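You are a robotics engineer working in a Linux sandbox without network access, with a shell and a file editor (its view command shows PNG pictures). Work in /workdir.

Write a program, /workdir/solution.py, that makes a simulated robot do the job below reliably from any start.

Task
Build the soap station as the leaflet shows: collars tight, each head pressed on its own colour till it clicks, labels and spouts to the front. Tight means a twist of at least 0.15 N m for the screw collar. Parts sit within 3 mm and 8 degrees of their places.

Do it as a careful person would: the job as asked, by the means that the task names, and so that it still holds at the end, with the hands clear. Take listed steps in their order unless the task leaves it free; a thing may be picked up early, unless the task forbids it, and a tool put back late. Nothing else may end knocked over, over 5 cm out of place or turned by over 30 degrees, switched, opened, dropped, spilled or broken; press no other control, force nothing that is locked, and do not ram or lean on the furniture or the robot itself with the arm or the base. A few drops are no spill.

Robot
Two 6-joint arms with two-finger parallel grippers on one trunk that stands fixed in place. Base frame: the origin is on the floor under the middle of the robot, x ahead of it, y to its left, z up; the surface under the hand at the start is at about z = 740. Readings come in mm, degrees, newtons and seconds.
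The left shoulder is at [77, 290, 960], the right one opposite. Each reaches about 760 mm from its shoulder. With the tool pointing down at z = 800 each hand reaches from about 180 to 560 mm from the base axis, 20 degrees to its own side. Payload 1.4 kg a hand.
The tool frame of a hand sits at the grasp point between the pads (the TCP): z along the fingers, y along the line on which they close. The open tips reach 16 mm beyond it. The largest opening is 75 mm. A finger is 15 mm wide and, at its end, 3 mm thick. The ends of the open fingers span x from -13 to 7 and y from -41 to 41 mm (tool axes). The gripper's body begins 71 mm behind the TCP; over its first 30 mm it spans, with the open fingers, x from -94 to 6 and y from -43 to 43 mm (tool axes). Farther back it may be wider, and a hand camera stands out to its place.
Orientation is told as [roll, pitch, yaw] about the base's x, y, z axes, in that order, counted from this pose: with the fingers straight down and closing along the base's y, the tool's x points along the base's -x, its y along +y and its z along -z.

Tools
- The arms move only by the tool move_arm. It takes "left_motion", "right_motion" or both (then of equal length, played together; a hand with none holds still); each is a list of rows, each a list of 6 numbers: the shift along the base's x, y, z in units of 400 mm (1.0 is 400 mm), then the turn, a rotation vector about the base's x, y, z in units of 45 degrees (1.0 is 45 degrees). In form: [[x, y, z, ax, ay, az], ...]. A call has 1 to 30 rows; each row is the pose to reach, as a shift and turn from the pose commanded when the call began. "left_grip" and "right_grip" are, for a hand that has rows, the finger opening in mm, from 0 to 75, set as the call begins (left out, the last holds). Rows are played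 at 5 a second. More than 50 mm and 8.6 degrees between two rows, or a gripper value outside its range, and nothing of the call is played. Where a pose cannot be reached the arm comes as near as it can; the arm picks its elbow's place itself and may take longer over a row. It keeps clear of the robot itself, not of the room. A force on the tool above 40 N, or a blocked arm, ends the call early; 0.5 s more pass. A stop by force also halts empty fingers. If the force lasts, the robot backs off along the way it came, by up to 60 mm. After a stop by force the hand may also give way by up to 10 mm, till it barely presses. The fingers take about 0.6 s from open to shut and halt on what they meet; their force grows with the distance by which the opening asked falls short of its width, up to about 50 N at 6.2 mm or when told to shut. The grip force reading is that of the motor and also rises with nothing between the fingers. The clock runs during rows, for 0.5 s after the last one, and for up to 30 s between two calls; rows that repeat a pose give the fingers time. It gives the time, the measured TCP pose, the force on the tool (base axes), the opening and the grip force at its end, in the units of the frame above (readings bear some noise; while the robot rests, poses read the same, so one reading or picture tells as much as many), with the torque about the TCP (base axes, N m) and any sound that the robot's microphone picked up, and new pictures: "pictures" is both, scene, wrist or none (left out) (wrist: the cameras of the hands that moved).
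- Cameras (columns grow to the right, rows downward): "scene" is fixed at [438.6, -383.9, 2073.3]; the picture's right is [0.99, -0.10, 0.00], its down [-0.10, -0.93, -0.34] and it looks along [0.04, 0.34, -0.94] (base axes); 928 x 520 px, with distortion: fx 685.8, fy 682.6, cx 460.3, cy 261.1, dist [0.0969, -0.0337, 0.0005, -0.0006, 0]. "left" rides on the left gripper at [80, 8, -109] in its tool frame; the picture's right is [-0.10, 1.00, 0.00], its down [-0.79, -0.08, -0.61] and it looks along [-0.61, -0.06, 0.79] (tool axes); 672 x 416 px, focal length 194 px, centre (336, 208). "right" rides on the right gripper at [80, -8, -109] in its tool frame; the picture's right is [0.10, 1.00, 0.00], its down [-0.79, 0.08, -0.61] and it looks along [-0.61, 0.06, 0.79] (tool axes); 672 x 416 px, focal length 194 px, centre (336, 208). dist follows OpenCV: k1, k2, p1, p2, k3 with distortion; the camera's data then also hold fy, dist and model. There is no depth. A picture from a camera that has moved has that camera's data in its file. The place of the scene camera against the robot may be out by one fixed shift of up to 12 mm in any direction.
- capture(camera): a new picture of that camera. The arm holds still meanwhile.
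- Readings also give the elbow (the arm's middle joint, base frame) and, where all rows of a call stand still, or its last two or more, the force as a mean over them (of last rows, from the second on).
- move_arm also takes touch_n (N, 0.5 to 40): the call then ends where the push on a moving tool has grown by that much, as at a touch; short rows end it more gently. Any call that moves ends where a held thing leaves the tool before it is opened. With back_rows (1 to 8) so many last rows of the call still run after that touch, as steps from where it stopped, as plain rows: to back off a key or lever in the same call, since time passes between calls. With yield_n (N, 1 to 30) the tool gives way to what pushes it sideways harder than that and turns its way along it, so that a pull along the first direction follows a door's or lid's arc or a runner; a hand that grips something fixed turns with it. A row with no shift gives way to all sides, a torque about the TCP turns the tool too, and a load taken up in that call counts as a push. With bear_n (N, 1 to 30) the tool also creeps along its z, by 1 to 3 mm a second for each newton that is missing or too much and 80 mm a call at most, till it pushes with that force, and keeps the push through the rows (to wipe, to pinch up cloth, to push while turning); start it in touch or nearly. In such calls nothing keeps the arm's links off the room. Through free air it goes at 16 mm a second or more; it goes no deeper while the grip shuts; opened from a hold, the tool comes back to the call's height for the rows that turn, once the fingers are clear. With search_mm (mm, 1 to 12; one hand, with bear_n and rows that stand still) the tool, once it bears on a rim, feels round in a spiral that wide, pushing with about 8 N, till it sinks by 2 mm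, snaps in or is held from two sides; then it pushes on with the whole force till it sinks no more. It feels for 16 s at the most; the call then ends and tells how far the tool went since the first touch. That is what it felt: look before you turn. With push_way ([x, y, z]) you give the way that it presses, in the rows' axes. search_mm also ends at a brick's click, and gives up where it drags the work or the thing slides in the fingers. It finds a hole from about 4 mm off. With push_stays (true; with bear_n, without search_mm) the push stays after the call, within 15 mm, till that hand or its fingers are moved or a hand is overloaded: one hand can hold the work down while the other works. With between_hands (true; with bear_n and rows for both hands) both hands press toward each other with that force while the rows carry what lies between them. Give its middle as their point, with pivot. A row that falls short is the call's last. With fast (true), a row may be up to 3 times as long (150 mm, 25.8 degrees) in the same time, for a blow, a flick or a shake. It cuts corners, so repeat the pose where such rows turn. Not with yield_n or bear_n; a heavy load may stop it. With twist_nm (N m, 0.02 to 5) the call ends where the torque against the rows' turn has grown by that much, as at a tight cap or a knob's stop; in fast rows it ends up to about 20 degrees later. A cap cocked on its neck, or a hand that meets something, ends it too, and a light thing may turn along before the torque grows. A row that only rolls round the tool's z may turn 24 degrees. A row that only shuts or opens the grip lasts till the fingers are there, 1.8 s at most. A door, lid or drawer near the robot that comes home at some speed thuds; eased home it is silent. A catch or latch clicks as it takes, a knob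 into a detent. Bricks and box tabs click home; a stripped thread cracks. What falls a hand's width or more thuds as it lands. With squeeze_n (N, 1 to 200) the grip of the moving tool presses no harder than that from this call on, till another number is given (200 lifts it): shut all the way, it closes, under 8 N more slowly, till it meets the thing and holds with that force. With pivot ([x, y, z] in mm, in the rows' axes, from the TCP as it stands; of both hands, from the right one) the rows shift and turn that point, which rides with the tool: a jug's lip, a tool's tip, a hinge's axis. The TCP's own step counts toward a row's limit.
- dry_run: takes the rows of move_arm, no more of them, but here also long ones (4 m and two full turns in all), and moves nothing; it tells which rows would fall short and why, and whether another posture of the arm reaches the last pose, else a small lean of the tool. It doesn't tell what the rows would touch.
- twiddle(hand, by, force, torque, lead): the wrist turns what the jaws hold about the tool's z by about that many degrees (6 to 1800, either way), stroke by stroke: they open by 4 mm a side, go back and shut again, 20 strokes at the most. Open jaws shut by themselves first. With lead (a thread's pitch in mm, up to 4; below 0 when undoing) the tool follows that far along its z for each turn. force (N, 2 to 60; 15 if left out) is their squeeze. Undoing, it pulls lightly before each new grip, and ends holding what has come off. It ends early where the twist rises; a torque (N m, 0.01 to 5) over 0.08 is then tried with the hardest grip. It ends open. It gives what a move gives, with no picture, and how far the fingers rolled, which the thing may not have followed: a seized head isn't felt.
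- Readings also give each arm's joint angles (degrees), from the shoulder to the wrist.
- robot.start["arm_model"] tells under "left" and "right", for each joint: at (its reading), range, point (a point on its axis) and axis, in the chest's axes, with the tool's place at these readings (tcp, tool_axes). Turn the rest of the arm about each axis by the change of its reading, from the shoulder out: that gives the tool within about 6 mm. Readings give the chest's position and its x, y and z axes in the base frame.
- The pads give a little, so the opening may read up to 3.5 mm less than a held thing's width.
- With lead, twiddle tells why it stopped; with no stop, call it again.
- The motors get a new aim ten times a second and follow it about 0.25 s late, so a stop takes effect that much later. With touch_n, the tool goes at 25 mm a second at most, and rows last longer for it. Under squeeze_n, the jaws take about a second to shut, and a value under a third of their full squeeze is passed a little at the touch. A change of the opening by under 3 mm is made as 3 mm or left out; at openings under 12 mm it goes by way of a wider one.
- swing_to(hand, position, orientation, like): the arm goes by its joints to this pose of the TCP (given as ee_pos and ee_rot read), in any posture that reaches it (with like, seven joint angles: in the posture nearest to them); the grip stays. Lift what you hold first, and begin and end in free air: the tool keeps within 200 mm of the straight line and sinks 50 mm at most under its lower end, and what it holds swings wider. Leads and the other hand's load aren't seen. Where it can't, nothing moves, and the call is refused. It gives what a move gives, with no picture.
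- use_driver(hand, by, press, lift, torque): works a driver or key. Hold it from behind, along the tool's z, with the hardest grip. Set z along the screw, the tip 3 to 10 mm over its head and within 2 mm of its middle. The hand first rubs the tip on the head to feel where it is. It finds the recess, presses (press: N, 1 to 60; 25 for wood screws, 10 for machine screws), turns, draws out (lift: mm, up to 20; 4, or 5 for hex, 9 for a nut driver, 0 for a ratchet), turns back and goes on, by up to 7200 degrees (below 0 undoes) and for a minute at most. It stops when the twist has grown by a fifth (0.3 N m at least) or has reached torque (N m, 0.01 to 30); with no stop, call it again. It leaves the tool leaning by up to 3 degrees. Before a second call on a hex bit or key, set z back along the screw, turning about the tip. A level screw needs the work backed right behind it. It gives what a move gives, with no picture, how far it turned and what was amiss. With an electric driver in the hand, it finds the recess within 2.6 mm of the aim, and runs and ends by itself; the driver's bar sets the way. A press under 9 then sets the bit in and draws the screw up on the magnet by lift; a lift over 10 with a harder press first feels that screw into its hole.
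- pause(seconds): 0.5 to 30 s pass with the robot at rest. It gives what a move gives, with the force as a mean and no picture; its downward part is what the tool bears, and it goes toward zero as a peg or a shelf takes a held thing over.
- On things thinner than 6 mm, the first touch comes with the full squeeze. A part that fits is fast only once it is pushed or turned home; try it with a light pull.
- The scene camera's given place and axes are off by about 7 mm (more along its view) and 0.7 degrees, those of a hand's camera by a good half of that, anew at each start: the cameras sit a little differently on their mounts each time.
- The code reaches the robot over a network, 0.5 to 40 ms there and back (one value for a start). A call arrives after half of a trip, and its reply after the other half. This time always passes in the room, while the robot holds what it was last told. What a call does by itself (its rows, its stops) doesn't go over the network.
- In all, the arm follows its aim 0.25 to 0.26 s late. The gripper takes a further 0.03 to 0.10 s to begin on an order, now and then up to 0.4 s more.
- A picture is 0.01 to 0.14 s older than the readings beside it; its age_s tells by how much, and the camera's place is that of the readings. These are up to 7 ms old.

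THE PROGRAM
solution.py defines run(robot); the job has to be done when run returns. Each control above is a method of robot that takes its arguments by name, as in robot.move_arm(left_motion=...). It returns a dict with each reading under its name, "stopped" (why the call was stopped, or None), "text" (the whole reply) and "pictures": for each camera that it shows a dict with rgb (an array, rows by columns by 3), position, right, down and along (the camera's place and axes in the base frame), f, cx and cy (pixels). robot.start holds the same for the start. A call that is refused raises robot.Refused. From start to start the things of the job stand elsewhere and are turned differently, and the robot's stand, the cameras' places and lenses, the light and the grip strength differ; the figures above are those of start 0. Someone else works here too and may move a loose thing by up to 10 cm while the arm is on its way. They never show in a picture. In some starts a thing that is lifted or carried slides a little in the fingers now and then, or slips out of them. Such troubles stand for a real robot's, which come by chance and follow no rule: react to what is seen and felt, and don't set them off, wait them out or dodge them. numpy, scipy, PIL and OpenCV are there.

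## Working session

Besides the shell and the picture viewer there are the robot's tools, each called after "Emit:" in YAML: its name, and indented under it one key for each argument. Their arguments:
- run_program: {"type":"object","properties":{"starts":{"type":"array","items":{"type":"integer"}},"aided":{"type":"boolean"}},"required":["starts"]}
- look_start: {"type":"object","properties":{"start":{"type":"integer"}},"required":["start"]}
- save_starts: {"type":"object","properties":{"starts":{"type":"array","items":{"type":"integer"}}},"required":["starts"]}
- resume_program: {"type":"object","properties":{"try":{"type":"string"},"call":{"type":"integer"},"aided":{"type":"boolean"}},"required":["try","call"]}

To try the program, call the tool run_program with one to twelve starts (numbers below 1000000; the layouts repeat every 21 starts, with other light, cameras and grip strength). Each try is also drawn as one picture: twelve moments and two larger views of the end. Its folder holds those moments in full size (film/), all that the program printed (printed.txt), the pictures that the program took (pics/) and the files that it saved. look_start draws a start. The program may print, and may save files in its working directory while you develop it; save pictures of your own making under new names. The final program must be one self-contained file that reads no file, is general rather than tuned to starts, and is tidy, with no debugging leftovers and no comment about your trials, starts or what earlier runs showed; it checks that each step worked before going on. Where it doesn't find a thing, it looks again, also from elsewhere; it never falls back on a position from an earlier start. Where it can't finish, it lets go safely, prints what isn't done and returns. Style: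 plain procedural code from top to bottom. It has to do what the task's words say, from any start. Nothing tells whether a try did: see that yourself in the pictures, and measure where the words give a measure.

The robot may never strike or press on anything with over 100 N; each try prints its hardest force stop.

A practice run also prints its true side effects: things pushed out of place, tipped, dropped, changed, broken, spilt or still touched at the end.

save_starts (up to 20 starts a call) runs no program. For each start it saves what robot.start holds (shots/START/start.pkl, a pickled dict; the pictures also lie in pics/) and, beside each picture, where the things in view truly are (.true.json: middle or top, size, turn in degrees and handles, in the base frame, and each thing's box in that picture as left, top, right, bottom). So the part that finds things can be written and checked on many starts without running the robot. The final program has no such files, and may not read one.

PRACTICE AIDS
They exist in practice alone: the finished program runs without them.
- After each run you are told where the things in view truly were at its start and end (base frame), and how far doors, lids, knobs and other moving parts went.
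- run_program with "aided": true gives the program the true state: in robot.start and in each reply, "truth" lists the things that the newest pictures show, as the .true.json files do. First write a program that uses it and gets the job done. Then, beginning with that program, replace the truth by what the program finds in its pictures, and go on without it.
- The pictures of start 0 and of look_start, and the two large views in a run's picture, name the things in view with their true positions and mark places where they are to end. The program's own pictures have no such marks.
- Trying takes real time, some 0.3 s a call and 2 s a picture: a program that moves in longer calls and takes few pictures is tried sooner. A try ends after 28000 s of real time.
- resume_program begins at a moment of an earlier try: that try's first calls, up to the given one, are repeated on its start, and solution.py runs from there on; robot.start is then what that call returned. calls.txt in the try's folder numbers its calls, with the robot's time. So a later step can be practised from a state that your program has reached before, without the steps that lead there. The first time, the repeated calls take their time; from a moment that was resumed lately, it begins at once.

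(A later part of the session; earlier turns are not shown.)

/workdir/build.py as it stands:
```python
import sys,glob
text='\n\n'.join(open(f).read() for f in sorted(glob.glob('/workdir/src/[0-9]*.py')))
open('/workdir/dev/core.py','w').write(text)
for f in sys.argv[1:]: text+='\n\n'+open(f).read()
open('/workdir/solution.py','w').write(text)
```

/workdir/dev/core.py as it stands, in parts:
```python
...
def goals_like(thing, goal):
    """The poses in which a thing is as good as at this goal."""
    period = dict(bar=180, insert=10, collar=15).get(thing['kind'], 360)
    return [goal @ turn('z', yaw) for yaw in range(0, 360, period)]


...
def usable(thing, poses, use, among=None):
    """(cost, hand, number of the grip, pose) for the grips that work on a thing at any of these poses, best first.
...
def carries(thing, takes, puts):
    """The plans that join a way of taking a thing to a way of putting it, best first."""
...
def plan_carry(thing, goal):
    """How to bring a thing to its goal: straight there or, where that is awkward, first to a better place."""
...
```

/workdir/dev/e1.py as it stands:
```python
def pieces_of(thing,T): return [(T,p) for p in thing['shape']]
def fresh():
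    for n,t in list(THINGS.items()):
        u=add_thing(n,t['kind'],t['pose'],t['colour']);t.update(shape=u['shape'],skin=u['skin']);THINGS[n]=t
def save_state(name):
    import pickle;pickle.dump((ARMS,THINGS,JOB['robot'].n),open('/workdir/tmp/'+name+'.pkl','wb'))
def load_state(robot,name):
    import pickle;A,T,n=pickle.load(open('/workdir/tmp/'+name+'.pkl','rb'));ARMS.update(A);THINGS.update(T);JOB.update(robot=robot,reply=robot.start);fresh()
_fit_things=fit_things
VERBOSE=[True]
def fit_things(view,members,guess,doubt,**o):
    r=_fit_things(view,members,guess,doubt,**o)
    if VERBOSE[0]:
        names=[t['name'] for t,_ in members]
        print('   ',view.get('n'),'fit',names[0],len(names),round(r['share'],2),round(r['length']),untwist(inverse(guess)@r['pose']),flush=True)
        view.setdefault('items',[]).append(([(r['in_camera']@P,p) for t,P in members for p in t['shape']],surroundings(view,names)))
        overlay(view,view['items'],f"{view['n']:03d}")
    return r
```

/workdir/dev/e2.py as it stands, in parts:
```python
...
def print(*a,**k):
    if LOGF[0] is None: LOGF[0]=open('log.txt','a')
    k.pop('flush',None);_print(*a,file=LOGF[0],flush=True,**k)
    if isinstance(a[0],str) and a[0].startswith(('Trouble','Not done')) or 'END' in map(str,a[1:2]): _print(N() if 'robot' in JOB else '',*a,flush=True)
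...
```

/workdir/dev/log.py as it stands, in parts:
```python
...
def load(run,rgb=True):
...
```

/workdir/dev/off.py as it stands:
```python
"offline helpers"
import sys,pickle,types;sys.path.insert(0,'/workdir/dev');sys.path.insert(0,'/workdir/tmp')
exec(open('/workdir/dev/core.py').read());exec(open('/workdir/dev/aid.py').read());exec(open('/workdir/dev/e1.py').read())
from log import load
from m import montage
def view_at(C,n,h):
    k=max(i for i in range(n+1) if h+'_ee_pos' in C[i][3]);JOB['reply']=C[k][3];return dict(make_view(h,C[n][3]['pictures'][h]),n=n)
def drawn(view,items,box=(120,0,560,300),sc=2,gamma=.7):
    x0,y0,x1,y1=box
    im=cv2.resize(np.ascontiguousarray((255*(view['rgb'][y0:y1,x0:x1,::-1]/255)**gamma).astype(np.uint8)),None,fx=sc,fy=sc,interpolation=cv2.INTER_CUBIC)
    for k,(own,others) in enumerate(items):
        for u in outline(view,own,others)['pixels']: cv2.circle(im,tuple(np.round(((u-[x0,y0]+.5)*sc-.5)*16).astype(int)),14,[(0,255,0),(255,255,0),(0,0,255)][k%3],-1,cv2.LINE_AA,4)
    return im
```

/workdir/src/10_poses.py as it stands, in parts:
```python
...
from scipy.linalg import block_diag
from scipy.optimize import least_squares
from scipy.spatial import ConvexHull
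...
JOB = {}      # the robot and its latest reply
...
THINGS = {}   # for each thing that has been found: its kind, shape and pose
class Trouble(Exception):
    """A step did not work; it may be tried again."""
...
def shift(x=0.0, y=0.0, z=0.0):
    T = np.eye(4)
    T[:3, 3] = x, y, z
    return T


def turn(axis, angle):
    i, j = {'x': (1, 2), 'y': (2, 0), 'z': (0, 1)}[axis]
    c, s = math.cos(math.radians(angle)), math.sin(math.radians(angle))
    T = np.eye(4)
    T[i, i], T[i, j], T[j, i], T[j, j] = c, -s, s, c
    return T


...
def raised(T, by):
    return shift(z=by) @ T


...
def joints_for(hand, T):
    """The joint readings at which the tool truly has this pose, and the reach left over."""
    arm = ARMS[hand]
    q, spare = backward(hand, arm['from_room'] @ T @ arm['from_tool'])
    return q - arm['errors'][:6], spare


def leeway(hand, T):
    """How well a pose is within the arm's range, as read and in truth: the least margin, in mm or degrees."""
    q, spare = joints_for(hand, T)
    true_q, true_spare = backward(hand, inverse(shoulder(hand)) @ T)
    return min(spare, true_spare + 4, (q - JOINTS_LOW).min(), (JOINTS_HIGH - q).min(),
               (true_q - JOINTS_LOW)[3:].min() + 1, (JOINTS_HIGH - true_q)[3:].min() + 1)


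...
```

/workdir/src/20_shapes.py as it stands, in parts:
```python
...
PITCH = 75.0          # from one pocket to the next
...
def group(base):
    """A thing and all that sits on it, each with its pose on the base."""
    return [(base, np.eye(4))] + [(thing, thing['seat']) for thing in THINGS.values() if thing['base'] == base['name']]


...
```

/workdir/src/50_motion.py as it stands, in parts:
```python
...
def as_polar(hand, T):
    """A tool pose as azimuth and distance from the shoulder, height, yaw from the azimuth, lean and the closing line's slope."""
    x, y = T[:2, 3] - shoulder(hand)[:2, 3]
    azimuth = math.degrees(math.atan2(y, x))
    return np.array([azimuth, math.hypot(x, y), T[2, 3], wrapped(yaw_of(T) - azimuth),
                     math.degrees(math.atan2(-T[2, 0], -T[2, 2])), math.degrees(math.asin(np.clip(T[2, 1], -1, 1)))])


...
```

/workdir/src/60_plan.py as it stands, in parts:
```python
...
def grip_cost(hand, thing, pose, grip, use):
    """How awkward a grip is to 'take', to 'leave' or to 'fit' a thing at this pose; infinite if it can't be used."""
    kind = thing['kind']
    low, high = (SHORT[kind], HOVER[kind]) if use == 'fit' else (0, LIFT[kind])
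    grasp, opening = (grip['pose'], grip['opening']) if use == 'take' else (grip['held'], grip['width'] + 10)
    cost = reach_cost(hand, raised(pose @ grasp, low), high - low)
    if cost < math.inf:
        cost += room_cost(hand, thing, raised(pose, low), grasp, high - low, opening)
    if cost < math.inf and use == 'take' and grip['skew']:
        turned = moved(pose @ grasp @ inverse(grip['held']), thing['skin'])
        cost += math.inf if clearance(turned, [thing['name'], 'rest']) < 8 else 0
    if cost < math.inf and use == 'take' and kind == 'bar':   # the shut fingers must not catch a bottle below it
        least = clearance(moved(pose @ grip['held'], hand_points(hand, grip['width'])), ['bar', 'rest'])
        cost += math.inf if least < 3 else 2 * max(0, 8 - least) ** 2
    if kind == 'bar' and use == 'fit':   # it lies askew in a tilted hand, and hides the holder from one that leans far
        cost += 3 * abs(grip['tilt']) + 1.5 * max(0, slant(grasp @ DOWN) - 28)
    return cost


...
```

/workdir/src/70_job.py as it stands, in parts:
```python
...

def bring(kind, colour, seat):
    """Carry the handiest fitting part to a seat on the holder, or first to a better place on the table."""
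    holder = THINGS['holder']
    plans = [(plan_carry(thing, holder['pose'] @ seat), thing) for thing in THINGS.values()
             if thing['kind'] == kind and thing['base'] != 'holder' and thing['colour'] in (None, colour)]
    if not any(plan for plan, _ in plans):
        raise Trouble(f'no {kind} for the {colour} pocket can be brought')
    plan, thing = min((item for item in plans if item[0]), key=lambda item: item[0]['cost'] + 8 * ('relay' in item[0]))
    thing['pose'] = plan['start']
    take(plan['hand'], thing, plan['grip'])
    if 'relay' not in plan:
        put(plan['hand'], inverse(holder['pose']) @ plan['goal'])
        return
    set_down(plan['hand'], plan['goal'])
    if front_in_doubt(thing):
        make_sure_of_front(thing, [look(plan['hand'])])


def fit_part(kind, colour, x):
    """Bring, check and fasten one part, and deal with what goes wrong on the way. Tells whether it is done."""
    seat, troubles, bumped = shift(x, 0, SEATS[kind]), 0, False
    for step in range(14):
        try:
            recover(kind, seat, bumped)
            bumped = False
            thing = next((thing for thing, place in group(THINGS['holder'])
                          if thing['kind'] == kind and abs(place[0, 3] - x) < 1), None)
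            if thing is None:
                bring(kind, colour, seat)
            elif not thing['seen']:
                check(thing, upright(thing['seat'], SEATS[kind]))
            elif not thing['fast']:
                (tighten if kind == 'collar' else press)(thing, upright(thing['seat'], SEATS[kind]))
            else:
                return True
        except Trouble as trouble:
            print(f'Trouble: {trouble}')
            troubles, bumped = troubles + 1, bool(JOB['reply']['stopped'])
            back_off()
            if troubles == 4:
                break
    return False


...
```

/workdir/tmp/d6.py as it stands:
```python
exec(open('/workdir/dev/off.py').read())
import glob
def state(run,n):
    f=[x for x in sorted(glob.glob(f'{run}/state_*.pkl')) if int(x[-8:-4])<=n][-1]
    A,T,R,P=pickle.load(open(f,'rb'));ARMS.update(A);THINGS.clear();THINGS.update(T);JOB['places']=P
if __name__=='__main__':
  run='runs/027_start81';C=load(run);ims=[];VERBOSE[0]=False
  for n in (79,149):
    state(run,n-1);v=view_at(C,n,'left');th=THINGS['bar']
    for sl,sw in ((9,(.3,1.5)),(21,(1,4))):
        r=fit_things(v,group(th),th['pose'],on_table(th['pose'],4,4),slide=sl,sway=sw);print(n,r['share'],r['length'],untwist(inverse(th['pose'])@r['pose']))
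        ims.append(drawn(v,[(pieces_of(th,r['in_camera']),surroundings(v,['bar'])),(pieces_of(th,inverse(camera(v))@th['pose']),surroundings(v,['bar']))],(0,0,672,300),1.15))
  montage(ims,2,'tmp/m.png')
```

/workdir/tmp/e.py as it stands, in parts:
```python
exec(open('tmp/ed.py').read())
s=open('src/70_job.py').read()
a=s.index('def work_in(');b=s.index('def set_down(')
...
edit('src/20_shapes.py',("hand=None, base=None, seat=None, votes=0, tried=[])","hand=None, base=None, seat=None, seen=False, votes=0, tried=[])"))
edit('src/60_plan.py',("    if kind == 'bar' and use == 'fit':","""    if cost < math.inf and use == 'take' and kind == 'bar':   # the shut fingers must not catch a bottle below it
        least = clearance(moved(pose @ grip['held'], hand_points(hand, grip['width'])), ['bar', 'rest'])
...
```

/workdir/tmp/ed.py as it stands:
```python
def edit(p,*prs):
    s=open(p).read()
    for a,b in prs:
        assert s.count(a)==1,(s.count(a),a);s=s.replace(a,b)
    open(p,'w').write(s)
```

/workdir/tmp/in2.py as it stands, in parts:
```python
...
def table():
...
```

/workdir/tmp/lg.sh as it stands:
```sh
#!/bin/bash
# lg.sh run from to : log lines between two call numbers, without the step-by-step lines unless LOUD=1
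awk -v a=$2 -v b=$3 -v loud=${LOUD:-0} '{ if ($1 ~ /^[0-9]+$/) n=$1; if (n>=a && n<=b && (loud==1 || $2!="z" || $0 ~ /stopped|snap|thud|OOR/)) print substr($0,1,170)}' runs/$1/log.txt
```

View /workdir/tmp/m.png

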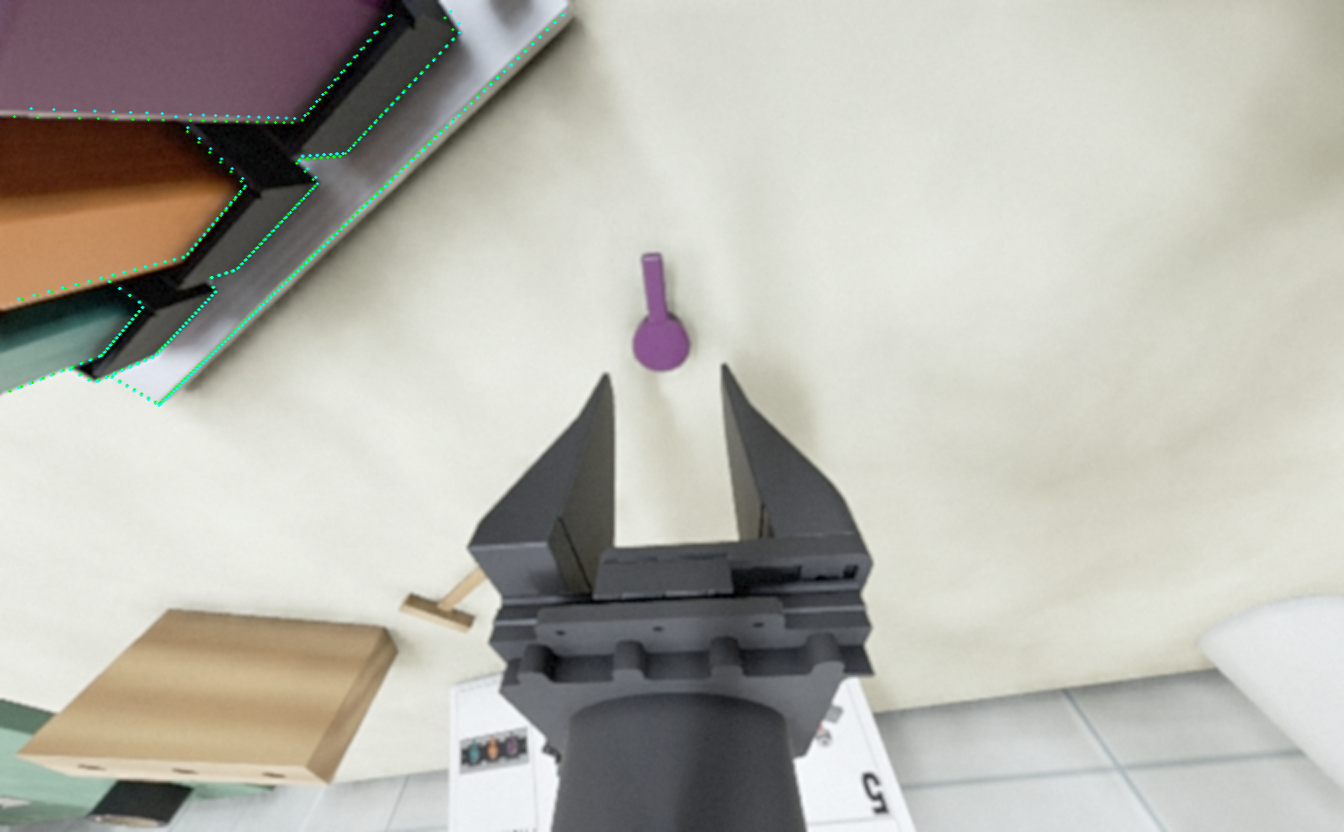

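```bash
cd /workdir && python build.py && (timeout 500 python tmp/pl.py 0 > tmp/pl_a0.out 2>&1 & timeout 500 python tmp/pl.py 1 > tmp/pl_a1.out 2>&1; wait) ; python - <<'EOF'
exec(open('tmp/ed.py').read())
edit('src/60_plan.py',
("""    if kind == 'bar' and use == 'fit':   # it lies""","""    if cost < math.inf and use == 'fit':   # the wrist needs room to make up for a swing between the fingers
        cost += 10 * any(leeway(hand, raised(pose @ grasp, low) @ turn('y', swing)) < 0 for swing in (-5, 5))
    if kind == 'bar' and use == 'fit':   # it lies"""))
EOF
cat tmp/pl_a0.out tmp/pl_a1.out | sort -n | cut -c1-220
```

```text
0  boL:4/40 boL:2/20 boR:0/-0 baL:9/30 inL:23/70 inR:23/78 inR:24/85 coR:10/40 coR:3/20 coR:5/40 heL*RELAY:15/-20 heR:7/40 heL:11/-20 heR:2/20 23 s
1  boL:0/-0 boL:5/40 boLn:16/50 baL:6/-0 inR:21/50 inR:20/40 inR:20/40 coL:5/40 coL:2/-10 coR:3/20 heL:14/-10 heL:13/-10 heL:2/20 19 s
2  boLn:9/30 boL:1/10 boLn:10/50 baR*RELAY:21/45s-10 baL:6/15 inR:20/40 inR:20/40 inR:19/30 coR:4/-20 coR:4/30 coR:3/20 heL*RELAY:6/40 heR:2/20 heL:8/-0 heL:8/-20 28 s
3  boL:2/10 boL:5/50 boL*RELAY:3/30 boR:0/-0 baR:20/30s-10 inR:20/40 inR:20/40 inR:20/40 coR:4/30 coR:3/20 coR:2/10 heL:2/20 heL*RELAY:4/10 heR:3/20 heL*RELAY:7/-0 heL:4/30 31 s
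4  boL:3/-10 boL:1/10 boL:1/-0 baL:6/15 inR:20/40 inR:19/30 inR:19/30 coL:1/-0 coR:4/30 coR:3/20 heL:1/10 heL:1/10 heL:2/20 20 s
5  boL:5/50 boL:6/60 boL:6/10 baL*RELAY:27/45s18 baL:6/15 inR:20/40 inR:21/50 inR:20/40 coL:4/30 coL:5/40 coR:5/40 heL:4/40 heL:14/-0 heL:3/20 21 s
6  boL:3/10 boL:0/-0 boLn:9/40 baL*RELAY:17/45s10 baL:4/15 inR:19/30 inR:20/40 inR:20/40 coL:3/20 coL:5/40 coR:4/30 heL:3/30 heL:5/40 heL:2/20 20 s
7  boLn:7/20 boLn:15/78 boL*RELAY:7/40 boR:3/20 baL*RELAY:44/50t16s10 baL:4/15 inR:21/50 inR:21/50 inR:21/50 coR:3/20 coR:5/40 coR:4/30 heL:3/30 heL:2/10 heL:2/20 23 s
8  boL:6/60 boL:3/30 boLn:9/40 baL*RELAY:20/45 baR:6/15 inR:20/40 inR:20/40 inR:21/50 coR:4/30 coR:3/20 coR:3/-10 heL:4/30 heL:3/30 heL:4/40 23 s
9  boL:4/40 boL:3/20 boL:3/30 baR:4/15 inR:20/40 inR:20/40 inR:19/30 coR:1/-0 coR:1/-0 coR:1/-0 heL*RELAY:2/-0 heR:1/10 heR:4/40 heR:3/30 37 s
10  boL:1/-0 boL:2/20 boLn:11/50 baL*RELAY:30/45s18 baL:5/15 inR:21/50 inR:20/40 inR:20/40 coL:3/20 coR:4/30 coR:3/20 heL:3/10 heL:2/20 heL*RELAY:4/-0 heL:4/30 27 s
11  boL:7/20 boL:4/30 boLn:7/20 baL:10/-30 inR:20/40 inR:19/30 inR:18/20 coL:3/20 coR:10/-10 coR:3/20 heL:6/20 heL:2/20 heL:3/30 23 s
12  boL:14/-10 boRn:8/-20 boL:5/10 baR*RELAY:21/45s-10 baL:8/15 inR:21/40 inR:19/30 inR:20/40 coR:5/40 coR:3/20 coR:4/30 heL:2/20 heL*RELAY:5/-0 heL:4/40 heL:13/50 28 s
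13  boL*RELAY:7/60 boL:0/-0 boL:4/30 boL:6/-0 baL:13/30 inR:21/50 inR:21/50 inR:22/50 coL:5/40 coR:4/30 coR:3/20 heL:2/20 heL:2/20 heL:3/20 24 s
14  boLn:7/20 boL:4/40 boL:1/-0 baL*RELAY:30/15t16 baL:4/15 inR:22/60 inR:21/50 inR:20/40 coL:4/-20 coL:2/10 coL:3/20 heL:7/-20 heL:6/-0 heL:6/-10 35 s
15  boR:1/10 boL*RELAY:6/40 boL:1/10 boL:3/30 baR*RELAY:21/45s-10 baR:8/15 inR:18/20 inR:20/40 inR:19/30 coR:3/20 coR:4/30 coR:3/20 heR:4/30 heL:4/20 heL:3/30 31 s
16  boL:6/60 boR:0/-0 boLn:10/50 baR:3/-0 inR:19/30 inR:20/40 inR:20/40 coR:1/-0 coR:1/-0 coR:2/10 heR:3/30 heR:2/20 heR:4/10 30 s
17  boL:0/-0 boL*RELAY:6/50 boL:1/-0 boLn:8/30 baL:25/-30 inR:21/50 inR:20/40 inR:19/30 coL:2/10 coL:4/30 coR:4/30 heL*RELAY:2/-0 heL:2/20 heL:2/20 heL:3/30 32 s
18  boL:4/20 boL:1/10 boL:0/-0 baL:9/30 inR:23/78 inR:23/78 inR:23/78 coR:5/40 coR:5/40 coR:5/40 heL:10/-20 heL:6/-20 heL:14/50 23 s
19  boLn:7/10 boL:0/-0 boL:0/-0 baL:6/15 inL:23/78 inR:27/85 inR:24/85 coR:4/30 coR:3/20 coR:3/20 heL:4/-30 heL:3/-0 heL:0/-0 29 s
20  boL*RELAY:5/-0 boL:5/40 boL:5/-20 boL:3/30 baR*RELAY:19/45s-10 baR:4/15 inR:20/40 inR:20/40 inR:20/40 coR:2/10 coR:4/30 coR:3/20 heL:6/40 heL:3/30 heL:4/30 29 s
```

```bash
cd /workdir && python build.py && (timeout 500 python tmp/pl.py 0 > tmp/pl_b0.out 2>&1 & timeout 500 python tmp/pl.py 1 > tmp/pl_b1.out 2>&1; wait) ; diff <(cat tmp/pl_a0.out tmp/pl_a1.out | sort -n | sed 's/ [0-9]* s$//') <(cat tmp/pl_b0.out tmp/pl_b1.out | sort -n| sed 's/ [0-9]* s$//') | grep '^>' | cut -c1-220
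```

```text
> 0  boL:4/40 boL:2/20 boR:0/-0 baL:9/30 inL:23/70 inR:23/78 inR:25/85 coR:10/40 coR:3/20 coR:5/40 heL*RELAY:15/-20 heR:7/40 heL:11/-20 heR:2/20
```

```bash
cd /workdir && cat > tmp/q.py <<'EOF'
exec(open('/workdir/tmp/d6.py').read().split('if __name__')[0]);VERBOSE[0]=False;fit_things=_fit_things
run='runs/050_start250';C=load(run,False);state(run,517);JOB['reply']=C[7][3]
meets_body=lambda h,p:False
th=THINGS['insert 2'];goal=THINGS['holder']['pose']@shift(-75,0,130)
takes, puts = usable(th, [th['pose']], 'take'), usable(th, goals_like(th, goal), 'fit')
seen=set()
for p in carries(th,takes,puts):
    T=p['goal']@p['grip']['held'];k=(p['hand'],*as_polar(p['hand'],T).round())
    if k in seen: continue
    seen.add(k)
    print(p['hand'],round(p['cost'],1),as_polar(p['hand'],T),joints_for(p['hand'],T)[0],[round(leeway(p['hand'],T@turn('y',s)),1) for s in(-5,0,5)])
    if len(seen)>9:break
EOF
python tmp/q.py
```

```text
left 64.8 [-43.8 319.3 883.5 -42.   85.    0. ] [ 16.1  17.2 163.8 -76.8  19.7 -14.1] [np.float64(-18.4), np.float64(10.6), np.float64(13.7)]
left 66.9 [-43.5 320.9 883.5 -52.3  85.    0. ] [ 14.3  14.8 155.  -49.7   8.6 -30.5] [np.float64(-11.4), np.float64(6.6), np.float64(10.7)]
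left 70.5 [-43.3 322.7 883.5 -62.5  85.    0. ] [  13.9   24.2  125.8   44.8    3.6 -105.8] [np.float64(-160.2), np.float64(1.6), np.float64(6.4)]
```

```bash
cd /workdir && python - <<'EOF'
exec(open('tmp/ed.py').read())
edit('src/70_job.py',
('''def bring(kind, colour, seat):
    """Carry the handiest fitting part to a seat on the holder, or first to a better place on the table."""
    holder = THINGS['holder']
    plans = [(plan_carry(thing, holder['pose'] @ seat), thing) for thing in THINGS.values()
             if thing['kind'] == kind and thing['base'] != 'holder' and thing['colour'] in (None, colour)]
    if not any(plan for plan, _ in plans):
        raise Trouble(f'no {kind} for the {colour} pocket can be brought')
    plan, thing = min((item for item in plans if item[0]), key=lambda item: item[0]['cost'] + 8 * ('relay' in item[0]))
    thing['pose'] = plan['start']
''','''def part_at(kind, x):
    """The part of this kind that is in or on the pocket at x, or None."""
    return next((thing for thing, seat in group(THINGS['holder']) if thing['kind'] == kind and abs(seat[0, 3] - x) < 1), None)


def bring(kind, colour, seat):
    """Carry a fitting part to a seat on the holder, or first to a better place on the table.

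    Parts that are alike are shared out so that each empty pocket gets a handy one.
    """
    holder = THINGS['holder']
    parts = [thing for thing in THINGS.values()
             if thing['kind'] == kind and thing['base'] != 'holder' and thing['colour'] in (None, colour)]
    seats = [seat] + [shift(x, 0, seat[2, 3]) for x in (-PITCH, 0, PITCH) if x != seat[0, 3] and not part_at(kind, x)]
    plans = [[plan_carry(thing, holder['pose'] @ place) for thing in parts] for place in seats[:len(parts)]]
    costs = np.array([[plan['cost'] + 8 * ('relay' in plan) if plan else 1000.0 for plan in row] for row in plans])
    costs[0] *= 1.01
    number = linear_sum_assignment(costs)[1][0]
    plan, thing = plans[0][number], parts[number]
    if plan is None:
        raise Trouble(f'no {kind} for the {colour} pocket can be brought')
    thing['pose'] = plan['start']
'''),
('''            thing = next((thing for thing, place in group(THINGS['holder'])
                          if thing['kind'] == kind and abs(place[0, 3] - x) < 1), None)
''','''            thing = part_at(kind, x)
'''))
edit('src/10_poses.py',('import least_squares','import least_squares, linear_sum_assignment'))
EOF
cp runs/048_start234/state_0280.pkl tmp/state_048_orig.pkl; cp tmp/flipped.pkl runs/048_start234/state_0280.pkl; echo '{"try":"runs/048_start234","call":280}' > tmp/resume.json; python build.py dev/aid.py dev/e1.py dev/e2.py; python - <<'EOF'
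import pickle
A,T,R,P=pickle.load(open('/workdir/tmp/flipped.pkl','rb'))
for n,t in T.items(): print(n,None if t['pose'] is None else t['pose'][:3,3].round(),t['base'],t['hand'],t['seen'],t['tried'].__len__())
print({h:(a['held'],a['shut']) for h,a in A.items()})
EOF
```

```text
stand [0. 0. 0.] None None False 0
holder [439. -31. 740.] None None False 0
leaflet [ 748. -124.  740.] None None False 0
block [ 630. -317.  740.] None None False 0
insert 1 [ 618. -376.  840.] block None False 0
insert 2 [ 630. -317.  840.] block None False 0
insert 3 [ 642. -259.  840.] block None False 0
bar [572. -47. 752.] None None False 0
purple bottle [597. 184. 740.] None None False 0
orange bottle [651.  52. 740.] None None False 0
teal bottle [239. 215. 740.] None None False 0
orange head [355. 254. 758.] None None False 1
teal head [442. 215. 758.] None None False 1
rest [572. -47. 740.] None None False 0
purple head [ 357. -248.  758.] None None False 0
collar 1 [ 412. -264.  758.] None None False 0
collar 2 [ 332. -308.  758.] None None False 0
collar 3 [210.  73. 758.] None None False 0
{'left': (None, False), 'right': (None, False)}
```

Emit:
resume_program:
  try: "runs/048_start234"
  call: 280
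  aided: true

```text
start 234: the program ran to its end; ended at 2310 s after 1068 calls; force stops 0; side effects: none; picture: runs/051_start234/film.png
truly, at the start (base frame, mm): soap station holder middle [439.0, -32.0, 799.0], turned 72.0 degrees; locking bar middle [570.0, -50.0, 757.0], turned -90.0 degrees; soap bottle middle [595.0, 186.0, 799.0], turned -100.0 degrees; pump insert middle [640.0, -260.0, 808.0], turned -102.0 degrees; lotion bottle middle [651.0, 54.0, 799.0], turned 68.0 degrees; pump insert middle [628.0, -319.0, 808.0], turned -102.0 degrees; gel bottle middle [239.0, 215.0, 799.0], turned -109.0 degrees; pump insert middle [616.0, -377.0, 808.0], turned -102.0 degrees; screw collar middle [372.0, -231.0, 749.0], turned 165.0 degrees; pump head middle [467.0, 152.0, 749.0], turned -103.0 degrees; screw collar middle [467.0, -300.0, 749.0], turned -83.0 degrees; pump head middle [512.0, 222.0, 749.0], turned -105.0 degrees; screw collar middle [361.0, -325.0, 749.0], turned -77.0 degrees; pump head middle [382.0, 312.0, 749.0], turned 141.0 degrees
truly, at the end (base frame, mm): soap station holder middle [431.0, -49.0, 799.0], turned 73.0 degrees; locking bar middle [431.0, -50.0, 861.0], turned -107.0 degrees; soap bottle middle [410.0, -120.0, 811.0], turned 73.0 degrees; pump insert middle [411.0, -119.0, 838.0], turned -95.0 degrees; lotion bottle middle [431.0, -48.0, 811.0], turned 73.0 degrees; pump insert middle [431.0, -48.0, 838.0], turned -96.0 degrees; gel bottle middle [454.0, 25.0, 832.0], turned 71.0 degrees; pump insert middle [452.0, 22.0, 859.0], turned -99.0 degrees; screw collar middle [568.0, 207.0, 756.0], turned 61.0 degrees; pump head middle [463.0, -340.0, 749.0], turned -136.0 degrees; screw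 collar middle [451.0, 18.0, 887.0], turned -77.0 degrees; pump head middle [365.0, 244.0, 749.0], turned -133.0 degrees; screw collar middle [387.0, -287.0, 749.0], turned -63.0 degrees; pump head middle [434.0, 205.0, 749.0], turned 151.0 degrees; pump holder middle [628.0, -319.0, 790.0], turned -102.0 degrees
404 Trouble: the purple bottle slipped out of the fingers
776 Trouble: the collar 2 is no longer where it was
1125 Trouble: the collar 3 slipped out of the fingers
1241 Trouble: the holder is no longer where it was
1347 Not done: the holder is nowhere to be seen, and the steps after it are left
1348 1348 END 2310 s; fitted 8
```

```bash
cd /workdir; grep -v " z \|fit \|HELD" runs/051_start234/log.txt | cut -c1-150 | sed -n 1,220p
```

```text
280 state 440 s cpu 3
281 take left teal bottle w48 [-25.9 198.4 815.9  96.7  10.    0. ] in thing [-180.   10.    0.]
284 take_stock 
284 check_label 
295 line_up [-32.8 479.  827.3 -74.7   9.6  -0. ]
    EST teal bottle [74.8  1.2 47.7] -0.2 
300 lower 
315 let_go 
317 state 499 s cpu 9
317 check 
319 check_label 
319 state 500 s cpu 9
319 take left orange bottle w48 [-22.8 634.4 813.1   0.6  50.    0. ] in thing [-91.2  50.    0. ]
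323 take_stock 
323 check_label 
334 line_up [-41.3 498.3 824.7  23.6  50.7   0.1]
    EST orange bottle [ 3.1  3.3 48.7] -1.0 
338 lower 
353 let_go 
355 state 553 s cpu 11
355 check 
    357 SWING [1.4, 0.1]
358 check_label 
358 state 555 s cpu 11
358 take left purple bottle w48 [-12.2 545.4 814.9   2.4  30.    0. ] in thing [90.8 30.   0. ]
361 take_stock 
361 check_label 
372 set_down 
376 lower 
386 let_go 
388 state 604 s cpu 15
389 take right purple bottle w48 [ 49.8 340.6 816.  100.2  -0.    0. ] in thing [ 0. -0.  0.]
395 take_stock 
395 check_label 
Trouble: the purple bottle slipped out of the fingers
404 state 636 s cpu 18
404 let_go 
406 look_round 
462 search purple bottle
474 make_sure_of_front purple bottle
474 search purple head
485 take right purple bottle w24 [ 54.6 335.2 850.5 -11.6  -0.    0. ] in thing [-135.   -0.    0.]
488 take_stock 
488 check_label 
499 line_up [ 29.1 407.  861.4 -91.8  -0.4  -0.1]
    EST purple bottle [-75.6  -0.3  44.9] 0.6 
503 lower 
518 let_go 
520 state 825 s cpu 29
520 check 
522 check_label 
522 state 826 s cpu 29
522 check 
524 check_label 
524 state 827 s cpu 29
524 check 
526 check_label 
526 state 829 s cpu 30
526 check 
528 check_label 
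528 state 830 s cpu 30
528 take right bar w42 [ 25.8 568.8 764.3  64.5  45.    0. ] in thing [ 0. 45.  0.]
532 take_stock 
543 set_down 
546 lower 
556 let_go 
558 state 878 s cpu 35
558 take right bar w42 [ 32.2 433.8 883.4  40.2  15.    0. ] in thing [ 0. 15.  0.]
561 take_stock 
572 line_up [ 35.2 463.5 854.2  37.2  15.   -0.4]
    EST bar [  0.5 -38.6 145.2] -0.7 
    EST bar [ -0.   39.6 141.7] -0.0 
    EST bar [ -0.2   0.8 138. ] -0.4 
584 lower 
597 wiggle 
601 let_go 
603 state 941 s cpu 40
603 check 
605 state 942 s cpu 40
605 check 
607 state 943 s cpu 40
607 take right insert 1 w13 [ -7.8 558.1 862.8   6.2  40.    0. ] in thing [-81.  40.   0.]
610 take_stock 
    622 SWING [2.6, 2.6, 0.4]
623 line_up [ 40.4 524.1 893.5 -38.3  39.7  -0.1]
    628 SWING [1.5, 1.9, 2.0, 0.2]
    EST insert 1 [ 72.   -1.3 231.6] 11.3 
630 lower 
    641 SWING [1.2, 0.3]
    EST insert 1 [ 77.   -0.1 176. ] 10.0 
643 lower 
658 let_go 
660 state 1031 s cpu 55
660 check 
662 state 1032 s cpu 55
662 take right insert 2 w13 [ -1.6 565.5 862.8 -20.   40.    0. ] in thing [-101.   40.    0.]
665 take_stock 
676 line_up [ 35.6 462.4 891.5 -52.6  39.2   0. ]
    EST insert 2 [  1.3  -0.2 232.1] 9.9 
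680 lower 
    EST insert 2 [  0.9   0.3 176.5] 9.8 
692 lower 
707 let_go 
709 state 1101 s cpu 63
709 check 
711 state 1102 s cpu 63
711 take right insert 3 w13 [  4.  578.5 862.8   4.4  40.    0. ] in thing [-70.9  40.    0. ]
714 take_stock 
725 line_up [ 29.  404.4 893.6 -16.4  40.   -0.3]
    EST insert 3 [-75.8  -0.9 232.7] 9.7 
729 lower 
    EST insert 3 [-76.7   1.3 178. ] 9.8 
741 lower 
756 let_go 
758 state 1166 s cpu 66
758 check 
760 state 1168 s cpu 66
760 check 
762 state 1169 s cpu 67
762 check 
764 state 1170 s cpu 67
764 check 
766 state 1171 s cpu 67
772 take right collar 2 w33 [ -0.4 267.9 762.  123.8 -40.   -0. ] in thing [  0. 140.   0.]
776 take_stock 
Trouble: the collar 2 is no longer where it was
777 state 1207 s cpu 91
777 look_round 
833 search collar 2
846 take right collar 3 w33 [ 67.  400.9 762.  -97.2 -40.    0. ] in thing [  0. 140.   0.]
850 take_stock 
    861 TRUE screw collar on holder [ 37.8 226.8] foot 33.0 yaw -141 tilt 179
861 set_down 
    866 TRUE screw collar on holder [-176.  -141.3] foot 27.0 yaw -160 tilt 92
866 lower 
877 let_go 
879 state 1401 s cpu 128
879 take right collar 1 w33 [  5.  347.7 761.2  39.9  50.   -0. ] in thing [-180. -130.   -0.]
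    882 TRUE screw collar on holder [-226.8  -46.3] foot 0.0 yaw 151 tilt 180
882 take_stock 
    889 TRUE screw collar on holder [-226.8  -46.3] foot 0.0 yaw 151 tilt 180
    893 TRUE screw collar on holder [-225.8  -46. ] foot 35.0 yaw 151 tilt 180
893 set_down 
    897 TRUE screw collar on holder [-105.7  111.8] foot 29.0 yaw 145 tilt 90
897 lower 
907 let_go 
909 state 1470 s cpu 155
921 take right collar 1 w33 [ 42.  314.7 764.9  78.  -40.   -0. ] in thing [-180. -130.   -0.]
    924 TRUE screw collar on holder [-107.6  114.3] foot -3.0 yaw 138 tilt 90
924 take_stock 
    931 TRUE screw collar on holder [-107.6  114.3] foot -3.0 yaw 138 tilt 90
    935 TRUE screw collar on holder [-106.3  113.7] foot 29.0 yaw 141 tilt 91
935 set_down 
    939 TRUE screw collar on holder [-108.9  108.7] foot 33.0 yaw -73 tilt 90
939 lower 
949 let_go 
951 state 1562 s cpu 204
951 take left collar 1 w33 [-58.2 455.4 761.6 -31.8  50.    0. ] in thing [-180.  -40.    0.]
    956 TRUE screw collar on holder [-108.  109.] foot -4.0 yaw -74 tilt 90
956 take_stock 
    963 TRUE screw collar on holder [-108.  109.] foot -4.0 yaw -74 tilt 90
    967 TRUE screw collar on holder [-110.2  109.3] foot 28.0 yaw -73 tilt 90
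967 set_down 
    970 TRUE screw collar on holder [145.4 235.4] foot 28.0 yaw -147 tilt 4
970 lower 
981 let_go 
983 state 1641 s cpu 237
986 take left collar 1 w33 [-30.6 230.8 763.  -29.4  20.    0. ] in thing [-150.3   20.     0. ]
    989 TRUE screw collar on holder [149.2 239.8] foot 0.0 yaw -147 tilt 0
989 take_stock 
    996 TRUE screw collar on holder [149.2 239.8] foot 0.0 yaw -147 tilt 0
    1000 TRUE screw collar on holder [148.2 236.4] foot 33.0 yaw -147 tilt 0
1000 line_up [-32.8 475.2 880.8 -14.8  19.4   0.1]
    1003 TRUE screw collar on holder [75.9 -3.7] foot 178.0 yaw -136 tilt 0
    EST collar 1 [ 76.1  -2.6 178.7] 29.4 ERR collar [-1.4 -0.4  0.7] lean 20
1004 lower 
    1018 TRUE screw collar on holder [75.6  0.4] foot 126.0 yaw -136 tilt 3
1018 let_go 
1020 state 1713 s cpu 265
1020 check 
    1022 TRUE screw collar on holder [75.6  0.4] foot 124.0 yaw -136 tilt 0
1022 state 1714 s cpu 265
1022 tighten 
    1025 TRUE screw collar on holder [75.6  0.4] foot 124.0 yaw -136 tilt 0
1071 let_go 
1073 state 1809 s cpu 266
1073 check 
    1075 TRUE screw collar on holder [75.6  0.4] foot 118.0 yaw -148 tilt 0
1075 state 1810 s cpu 266
1075 take right collar 3 w33 [  7.6 451.  763.6  -7.6  50.    0. ] in thing [  0. 140.   0.]
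    1079 TRUE screw collar on holder [-170.  -143.5] foot -5.0 yaw -161 tilt 90
1079 take_stock 
    1086 TRUE screw collar on holder [-170.  -143.5] foot -5.0 yaw -161 tilt 90
    1090 TRUE screw collar on holder [-167.7 -143.9] foot 28.0 yaw -161 tilt 90
1090 set_down 
    1094 TRUE screw collar on holder [-17.1 159.5] foot 29.0 yaw -101 tilt 91
1094 lower 
1105 let_go 
1107 state 1875 s cpu 284
1107 take left collar 3 w33 [-51.9 367.  761.6 -68.1  50.    0. ] in thing [-180.  -40.    0.]
    1113 TRUE screw collar on holder [-12.4 161.1] foot -5.0 yaw -101 tilt 90
1113 take_stock 
    1120 TRUE screw collar on holder [-12.4 161.1] foot -5.0 yaw -101 tilt 90
    1124 TRUE screw collar on holder [-13.3 160.7] foot 30.0 yaw -102 tilt 90
1124 set_down 
Trouble: the collar 3 slipped out of the fingers
1125 state 1920 s cpu 295
1125 let_go 
1127 look_round 
1181 search collar 3
1193 take left collar 3 w33 [-45.2 341.  762.   79.3 -40.   -0. ] in thing [  0. 140.   0.]
    1197 TRUE screw collar on holder [ 39.5 166.4] foot 0.0 yaw -26 tilt 180
1197 take_stock 
    1222 TRUE screw collar on holder [ 55.7 163.4] foot 30.0 yaw -24 tilt 180
1222 set_down 
    1226 TRUE screw collar on holder [285.1 -60.3] foot 33.0 yaw -15 tilt 91
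1226 lower 
1236 let_go 
1238 state 2103 s cpu 309
1238 take left collar 3 w33 [-10.4 517.2 763.6 -19.6  50.    0. ] in thing [  0. 140.   0.]
```

View /workdir/runs/051_start234/film.png

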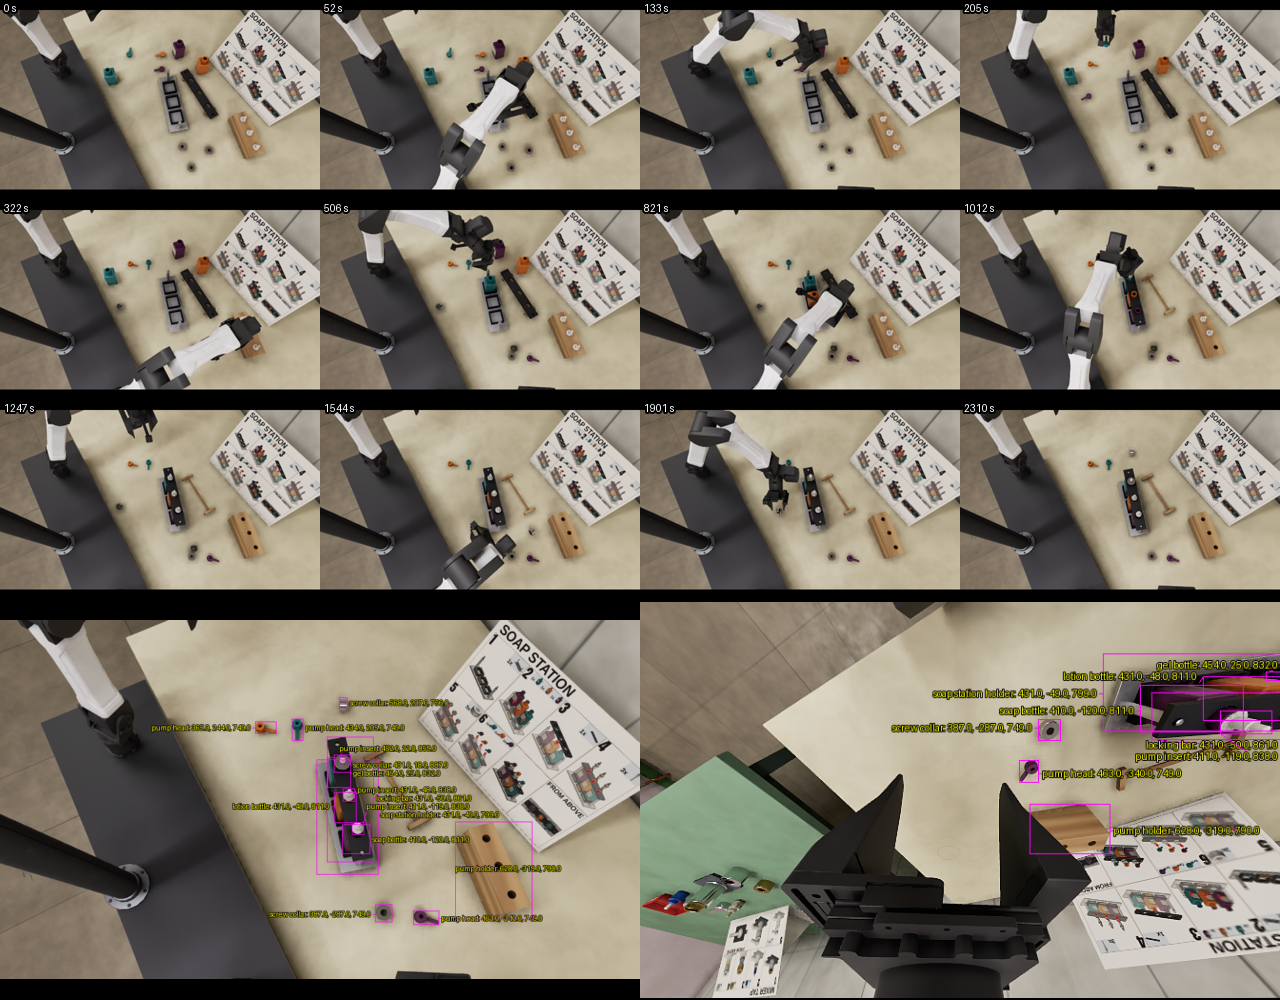

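```bash
cd /workdir && LOUD=1 tmp/lg.sh 051_start234 1193 1242; cat tmp/rd.py; python tmp/rd.py 051_start234 1194 1224 | cut -c1-170; ls runs/051_start234/ov | awk -F. '$1>=1190 && $1<=1245' | tr '\n' ' '
```

```text
1193 take left collar 3 w33 [-45.2 341.  762.   79.3 -40.   -0. ] in thing [  0. 140.   0.]
    1197 TRUE screw collar on holder [ 39.5 166.4] foot 0.0 yaw -26 tilt 180
1197 take_stock 
    1197 fit collar 3 1 0.81 65 [-0.   0.1  0.1  4.4  1.8  0.6]
    1204 fit collar 3 1 0.52 82 [-0.   0.1 -0.1  1.6 -0.2  3.9]
    1211 fit collar 3 1 0.71 77 [ 0.3  0.2 -0.   0.9 -1.1 -1.2]
    1218 fit collar 3 1 0.73 81 [ 0.1 -0.1  0.1 -0.2 -0.6 -0.7]
    1222 TRUE screw collar on holder [ 55.7 163.4] foot 30.0 yaw -24 tilt 180
    1222 fit collar 3 1 0.73 60 [-0.  -0.   0.1  0.5 -0.4 -0.4]
    HELD z 46.5 sunk -0.4
1222 set_down 
    1226 TRUE screw collar on holder [285.1 -60.3] foot 33.0 yaw -15 tilt 91
    1226 fit collar 3 1 0.56 55 [ 0.1  1.3  0.1 -0.8  0.1 10.8]
    HELD z 51.2 sunk -0.8
1226 lower 
      1227 z 45.9 lag [-1.2  1.4 -0.2] yaw -19 F [-0.5, -0.8, 1.2] Mz 0.03 op 31.2   
      1228 z 42.5 lag [-1.1  1.4 -0.6] yaw -19 F [-0.1, -0.6, 1.3] Mz 0.02 op 31.2   
      1229 z 39.1 lag [-1.7 -0.  -1. ] yaw -19 F [-3.5, -0.5, 1.9] Mz 0.02 op 31.2   
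      1230 z 37.0 lag [ 0.2  0.5 -0.1] yaw -19 F [-1.2, 0.4, 1.7] Mz -0.01 op 31.2   
      1231 z 34.8 lag [0.5 0.1 0.7] yaw -19 F [-1.7, 0.5, 2.3] Mz 0.05 op 31.2   
      1232 z 31.4 lag [0.2 0.5 0.3] yaw -19 F [-1.4, -0.1, 2.6] Mz 0.02 op 31.2   
      1233 z 27.5 lag [-0.3  0.1  0.4] yaw -19 F [-0.2, -0.1, 1.7] Mz -0.01 op 31.2   
      1234 z 23.1 lag [-0.   0.3 -0. ] yaw -19 F [-1.9, -0.6, 1.9] Mz 0.02 op 31.2   
      1235 z 18.5 lag [-0.1  0.6 -0.6] yaw -19 F [-2.2, -1.1, 2.1] Mz 0.04 op 31.2   
      1236 z 17.9 lag [ 1.6 -1.7  2.8] yaw -19 F [-0.2, 0.8, 3.6] Mz -0.02 op 31.2   
1236 let_go 
1238 state 2103 s cpu 309
1238 take left collar 3 w33 [-10.4 517.2 763.6 -19.6  50.    0. ] in thing [  0. 140.   0.]
    1241 TRUE screw collar on holder [284.9 -56.2] foot -4.0 yaw -12 tilt 90
1241 take_stock 
Trouble: the holder is no longer where it was
1242 state 2123 s cpu 325
1242 look_round 
import sys;sys.path.insert(0,'/workdir/dev')
from log import load
import numpy as np
np.set_printoptions(precision=1,suppress=True,linewidth=170)
run,a,b=sys.argv[1],int(sys.argv[2]),int(sys.argv[3])
for c in load('runs/'+run,rgb=False)[a:b+1]:
    r=c[3];print(c[0],c[1],{k:(len(v) if isinstance(v,list) else v) for k,v in c[2].items()},r.get('stopped') or '',r.get('heard') or '')
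    for h in('left','right'):
        if h+'_ee_pos' in r and (h+'_motion' in c[2]): print('   ',r['time_s'],r[h+'_ee_pos'],r[h+'_ee_rot'],r[h+'_joint angles'],r[h+'_contact_force'],r[h+'_torque'],r[h+'_opening'],'last row',np.array(c[2][h+'_motion'][-1])*[400,400,400,45,45,45])
    for p in r['pictures'].values(): print('     pic age',p.get('age_s'),p['position'])
1197.jpg 1204.jpg 1211.jpg 1218.jpg 1222.jpg 1226.jpg 
```

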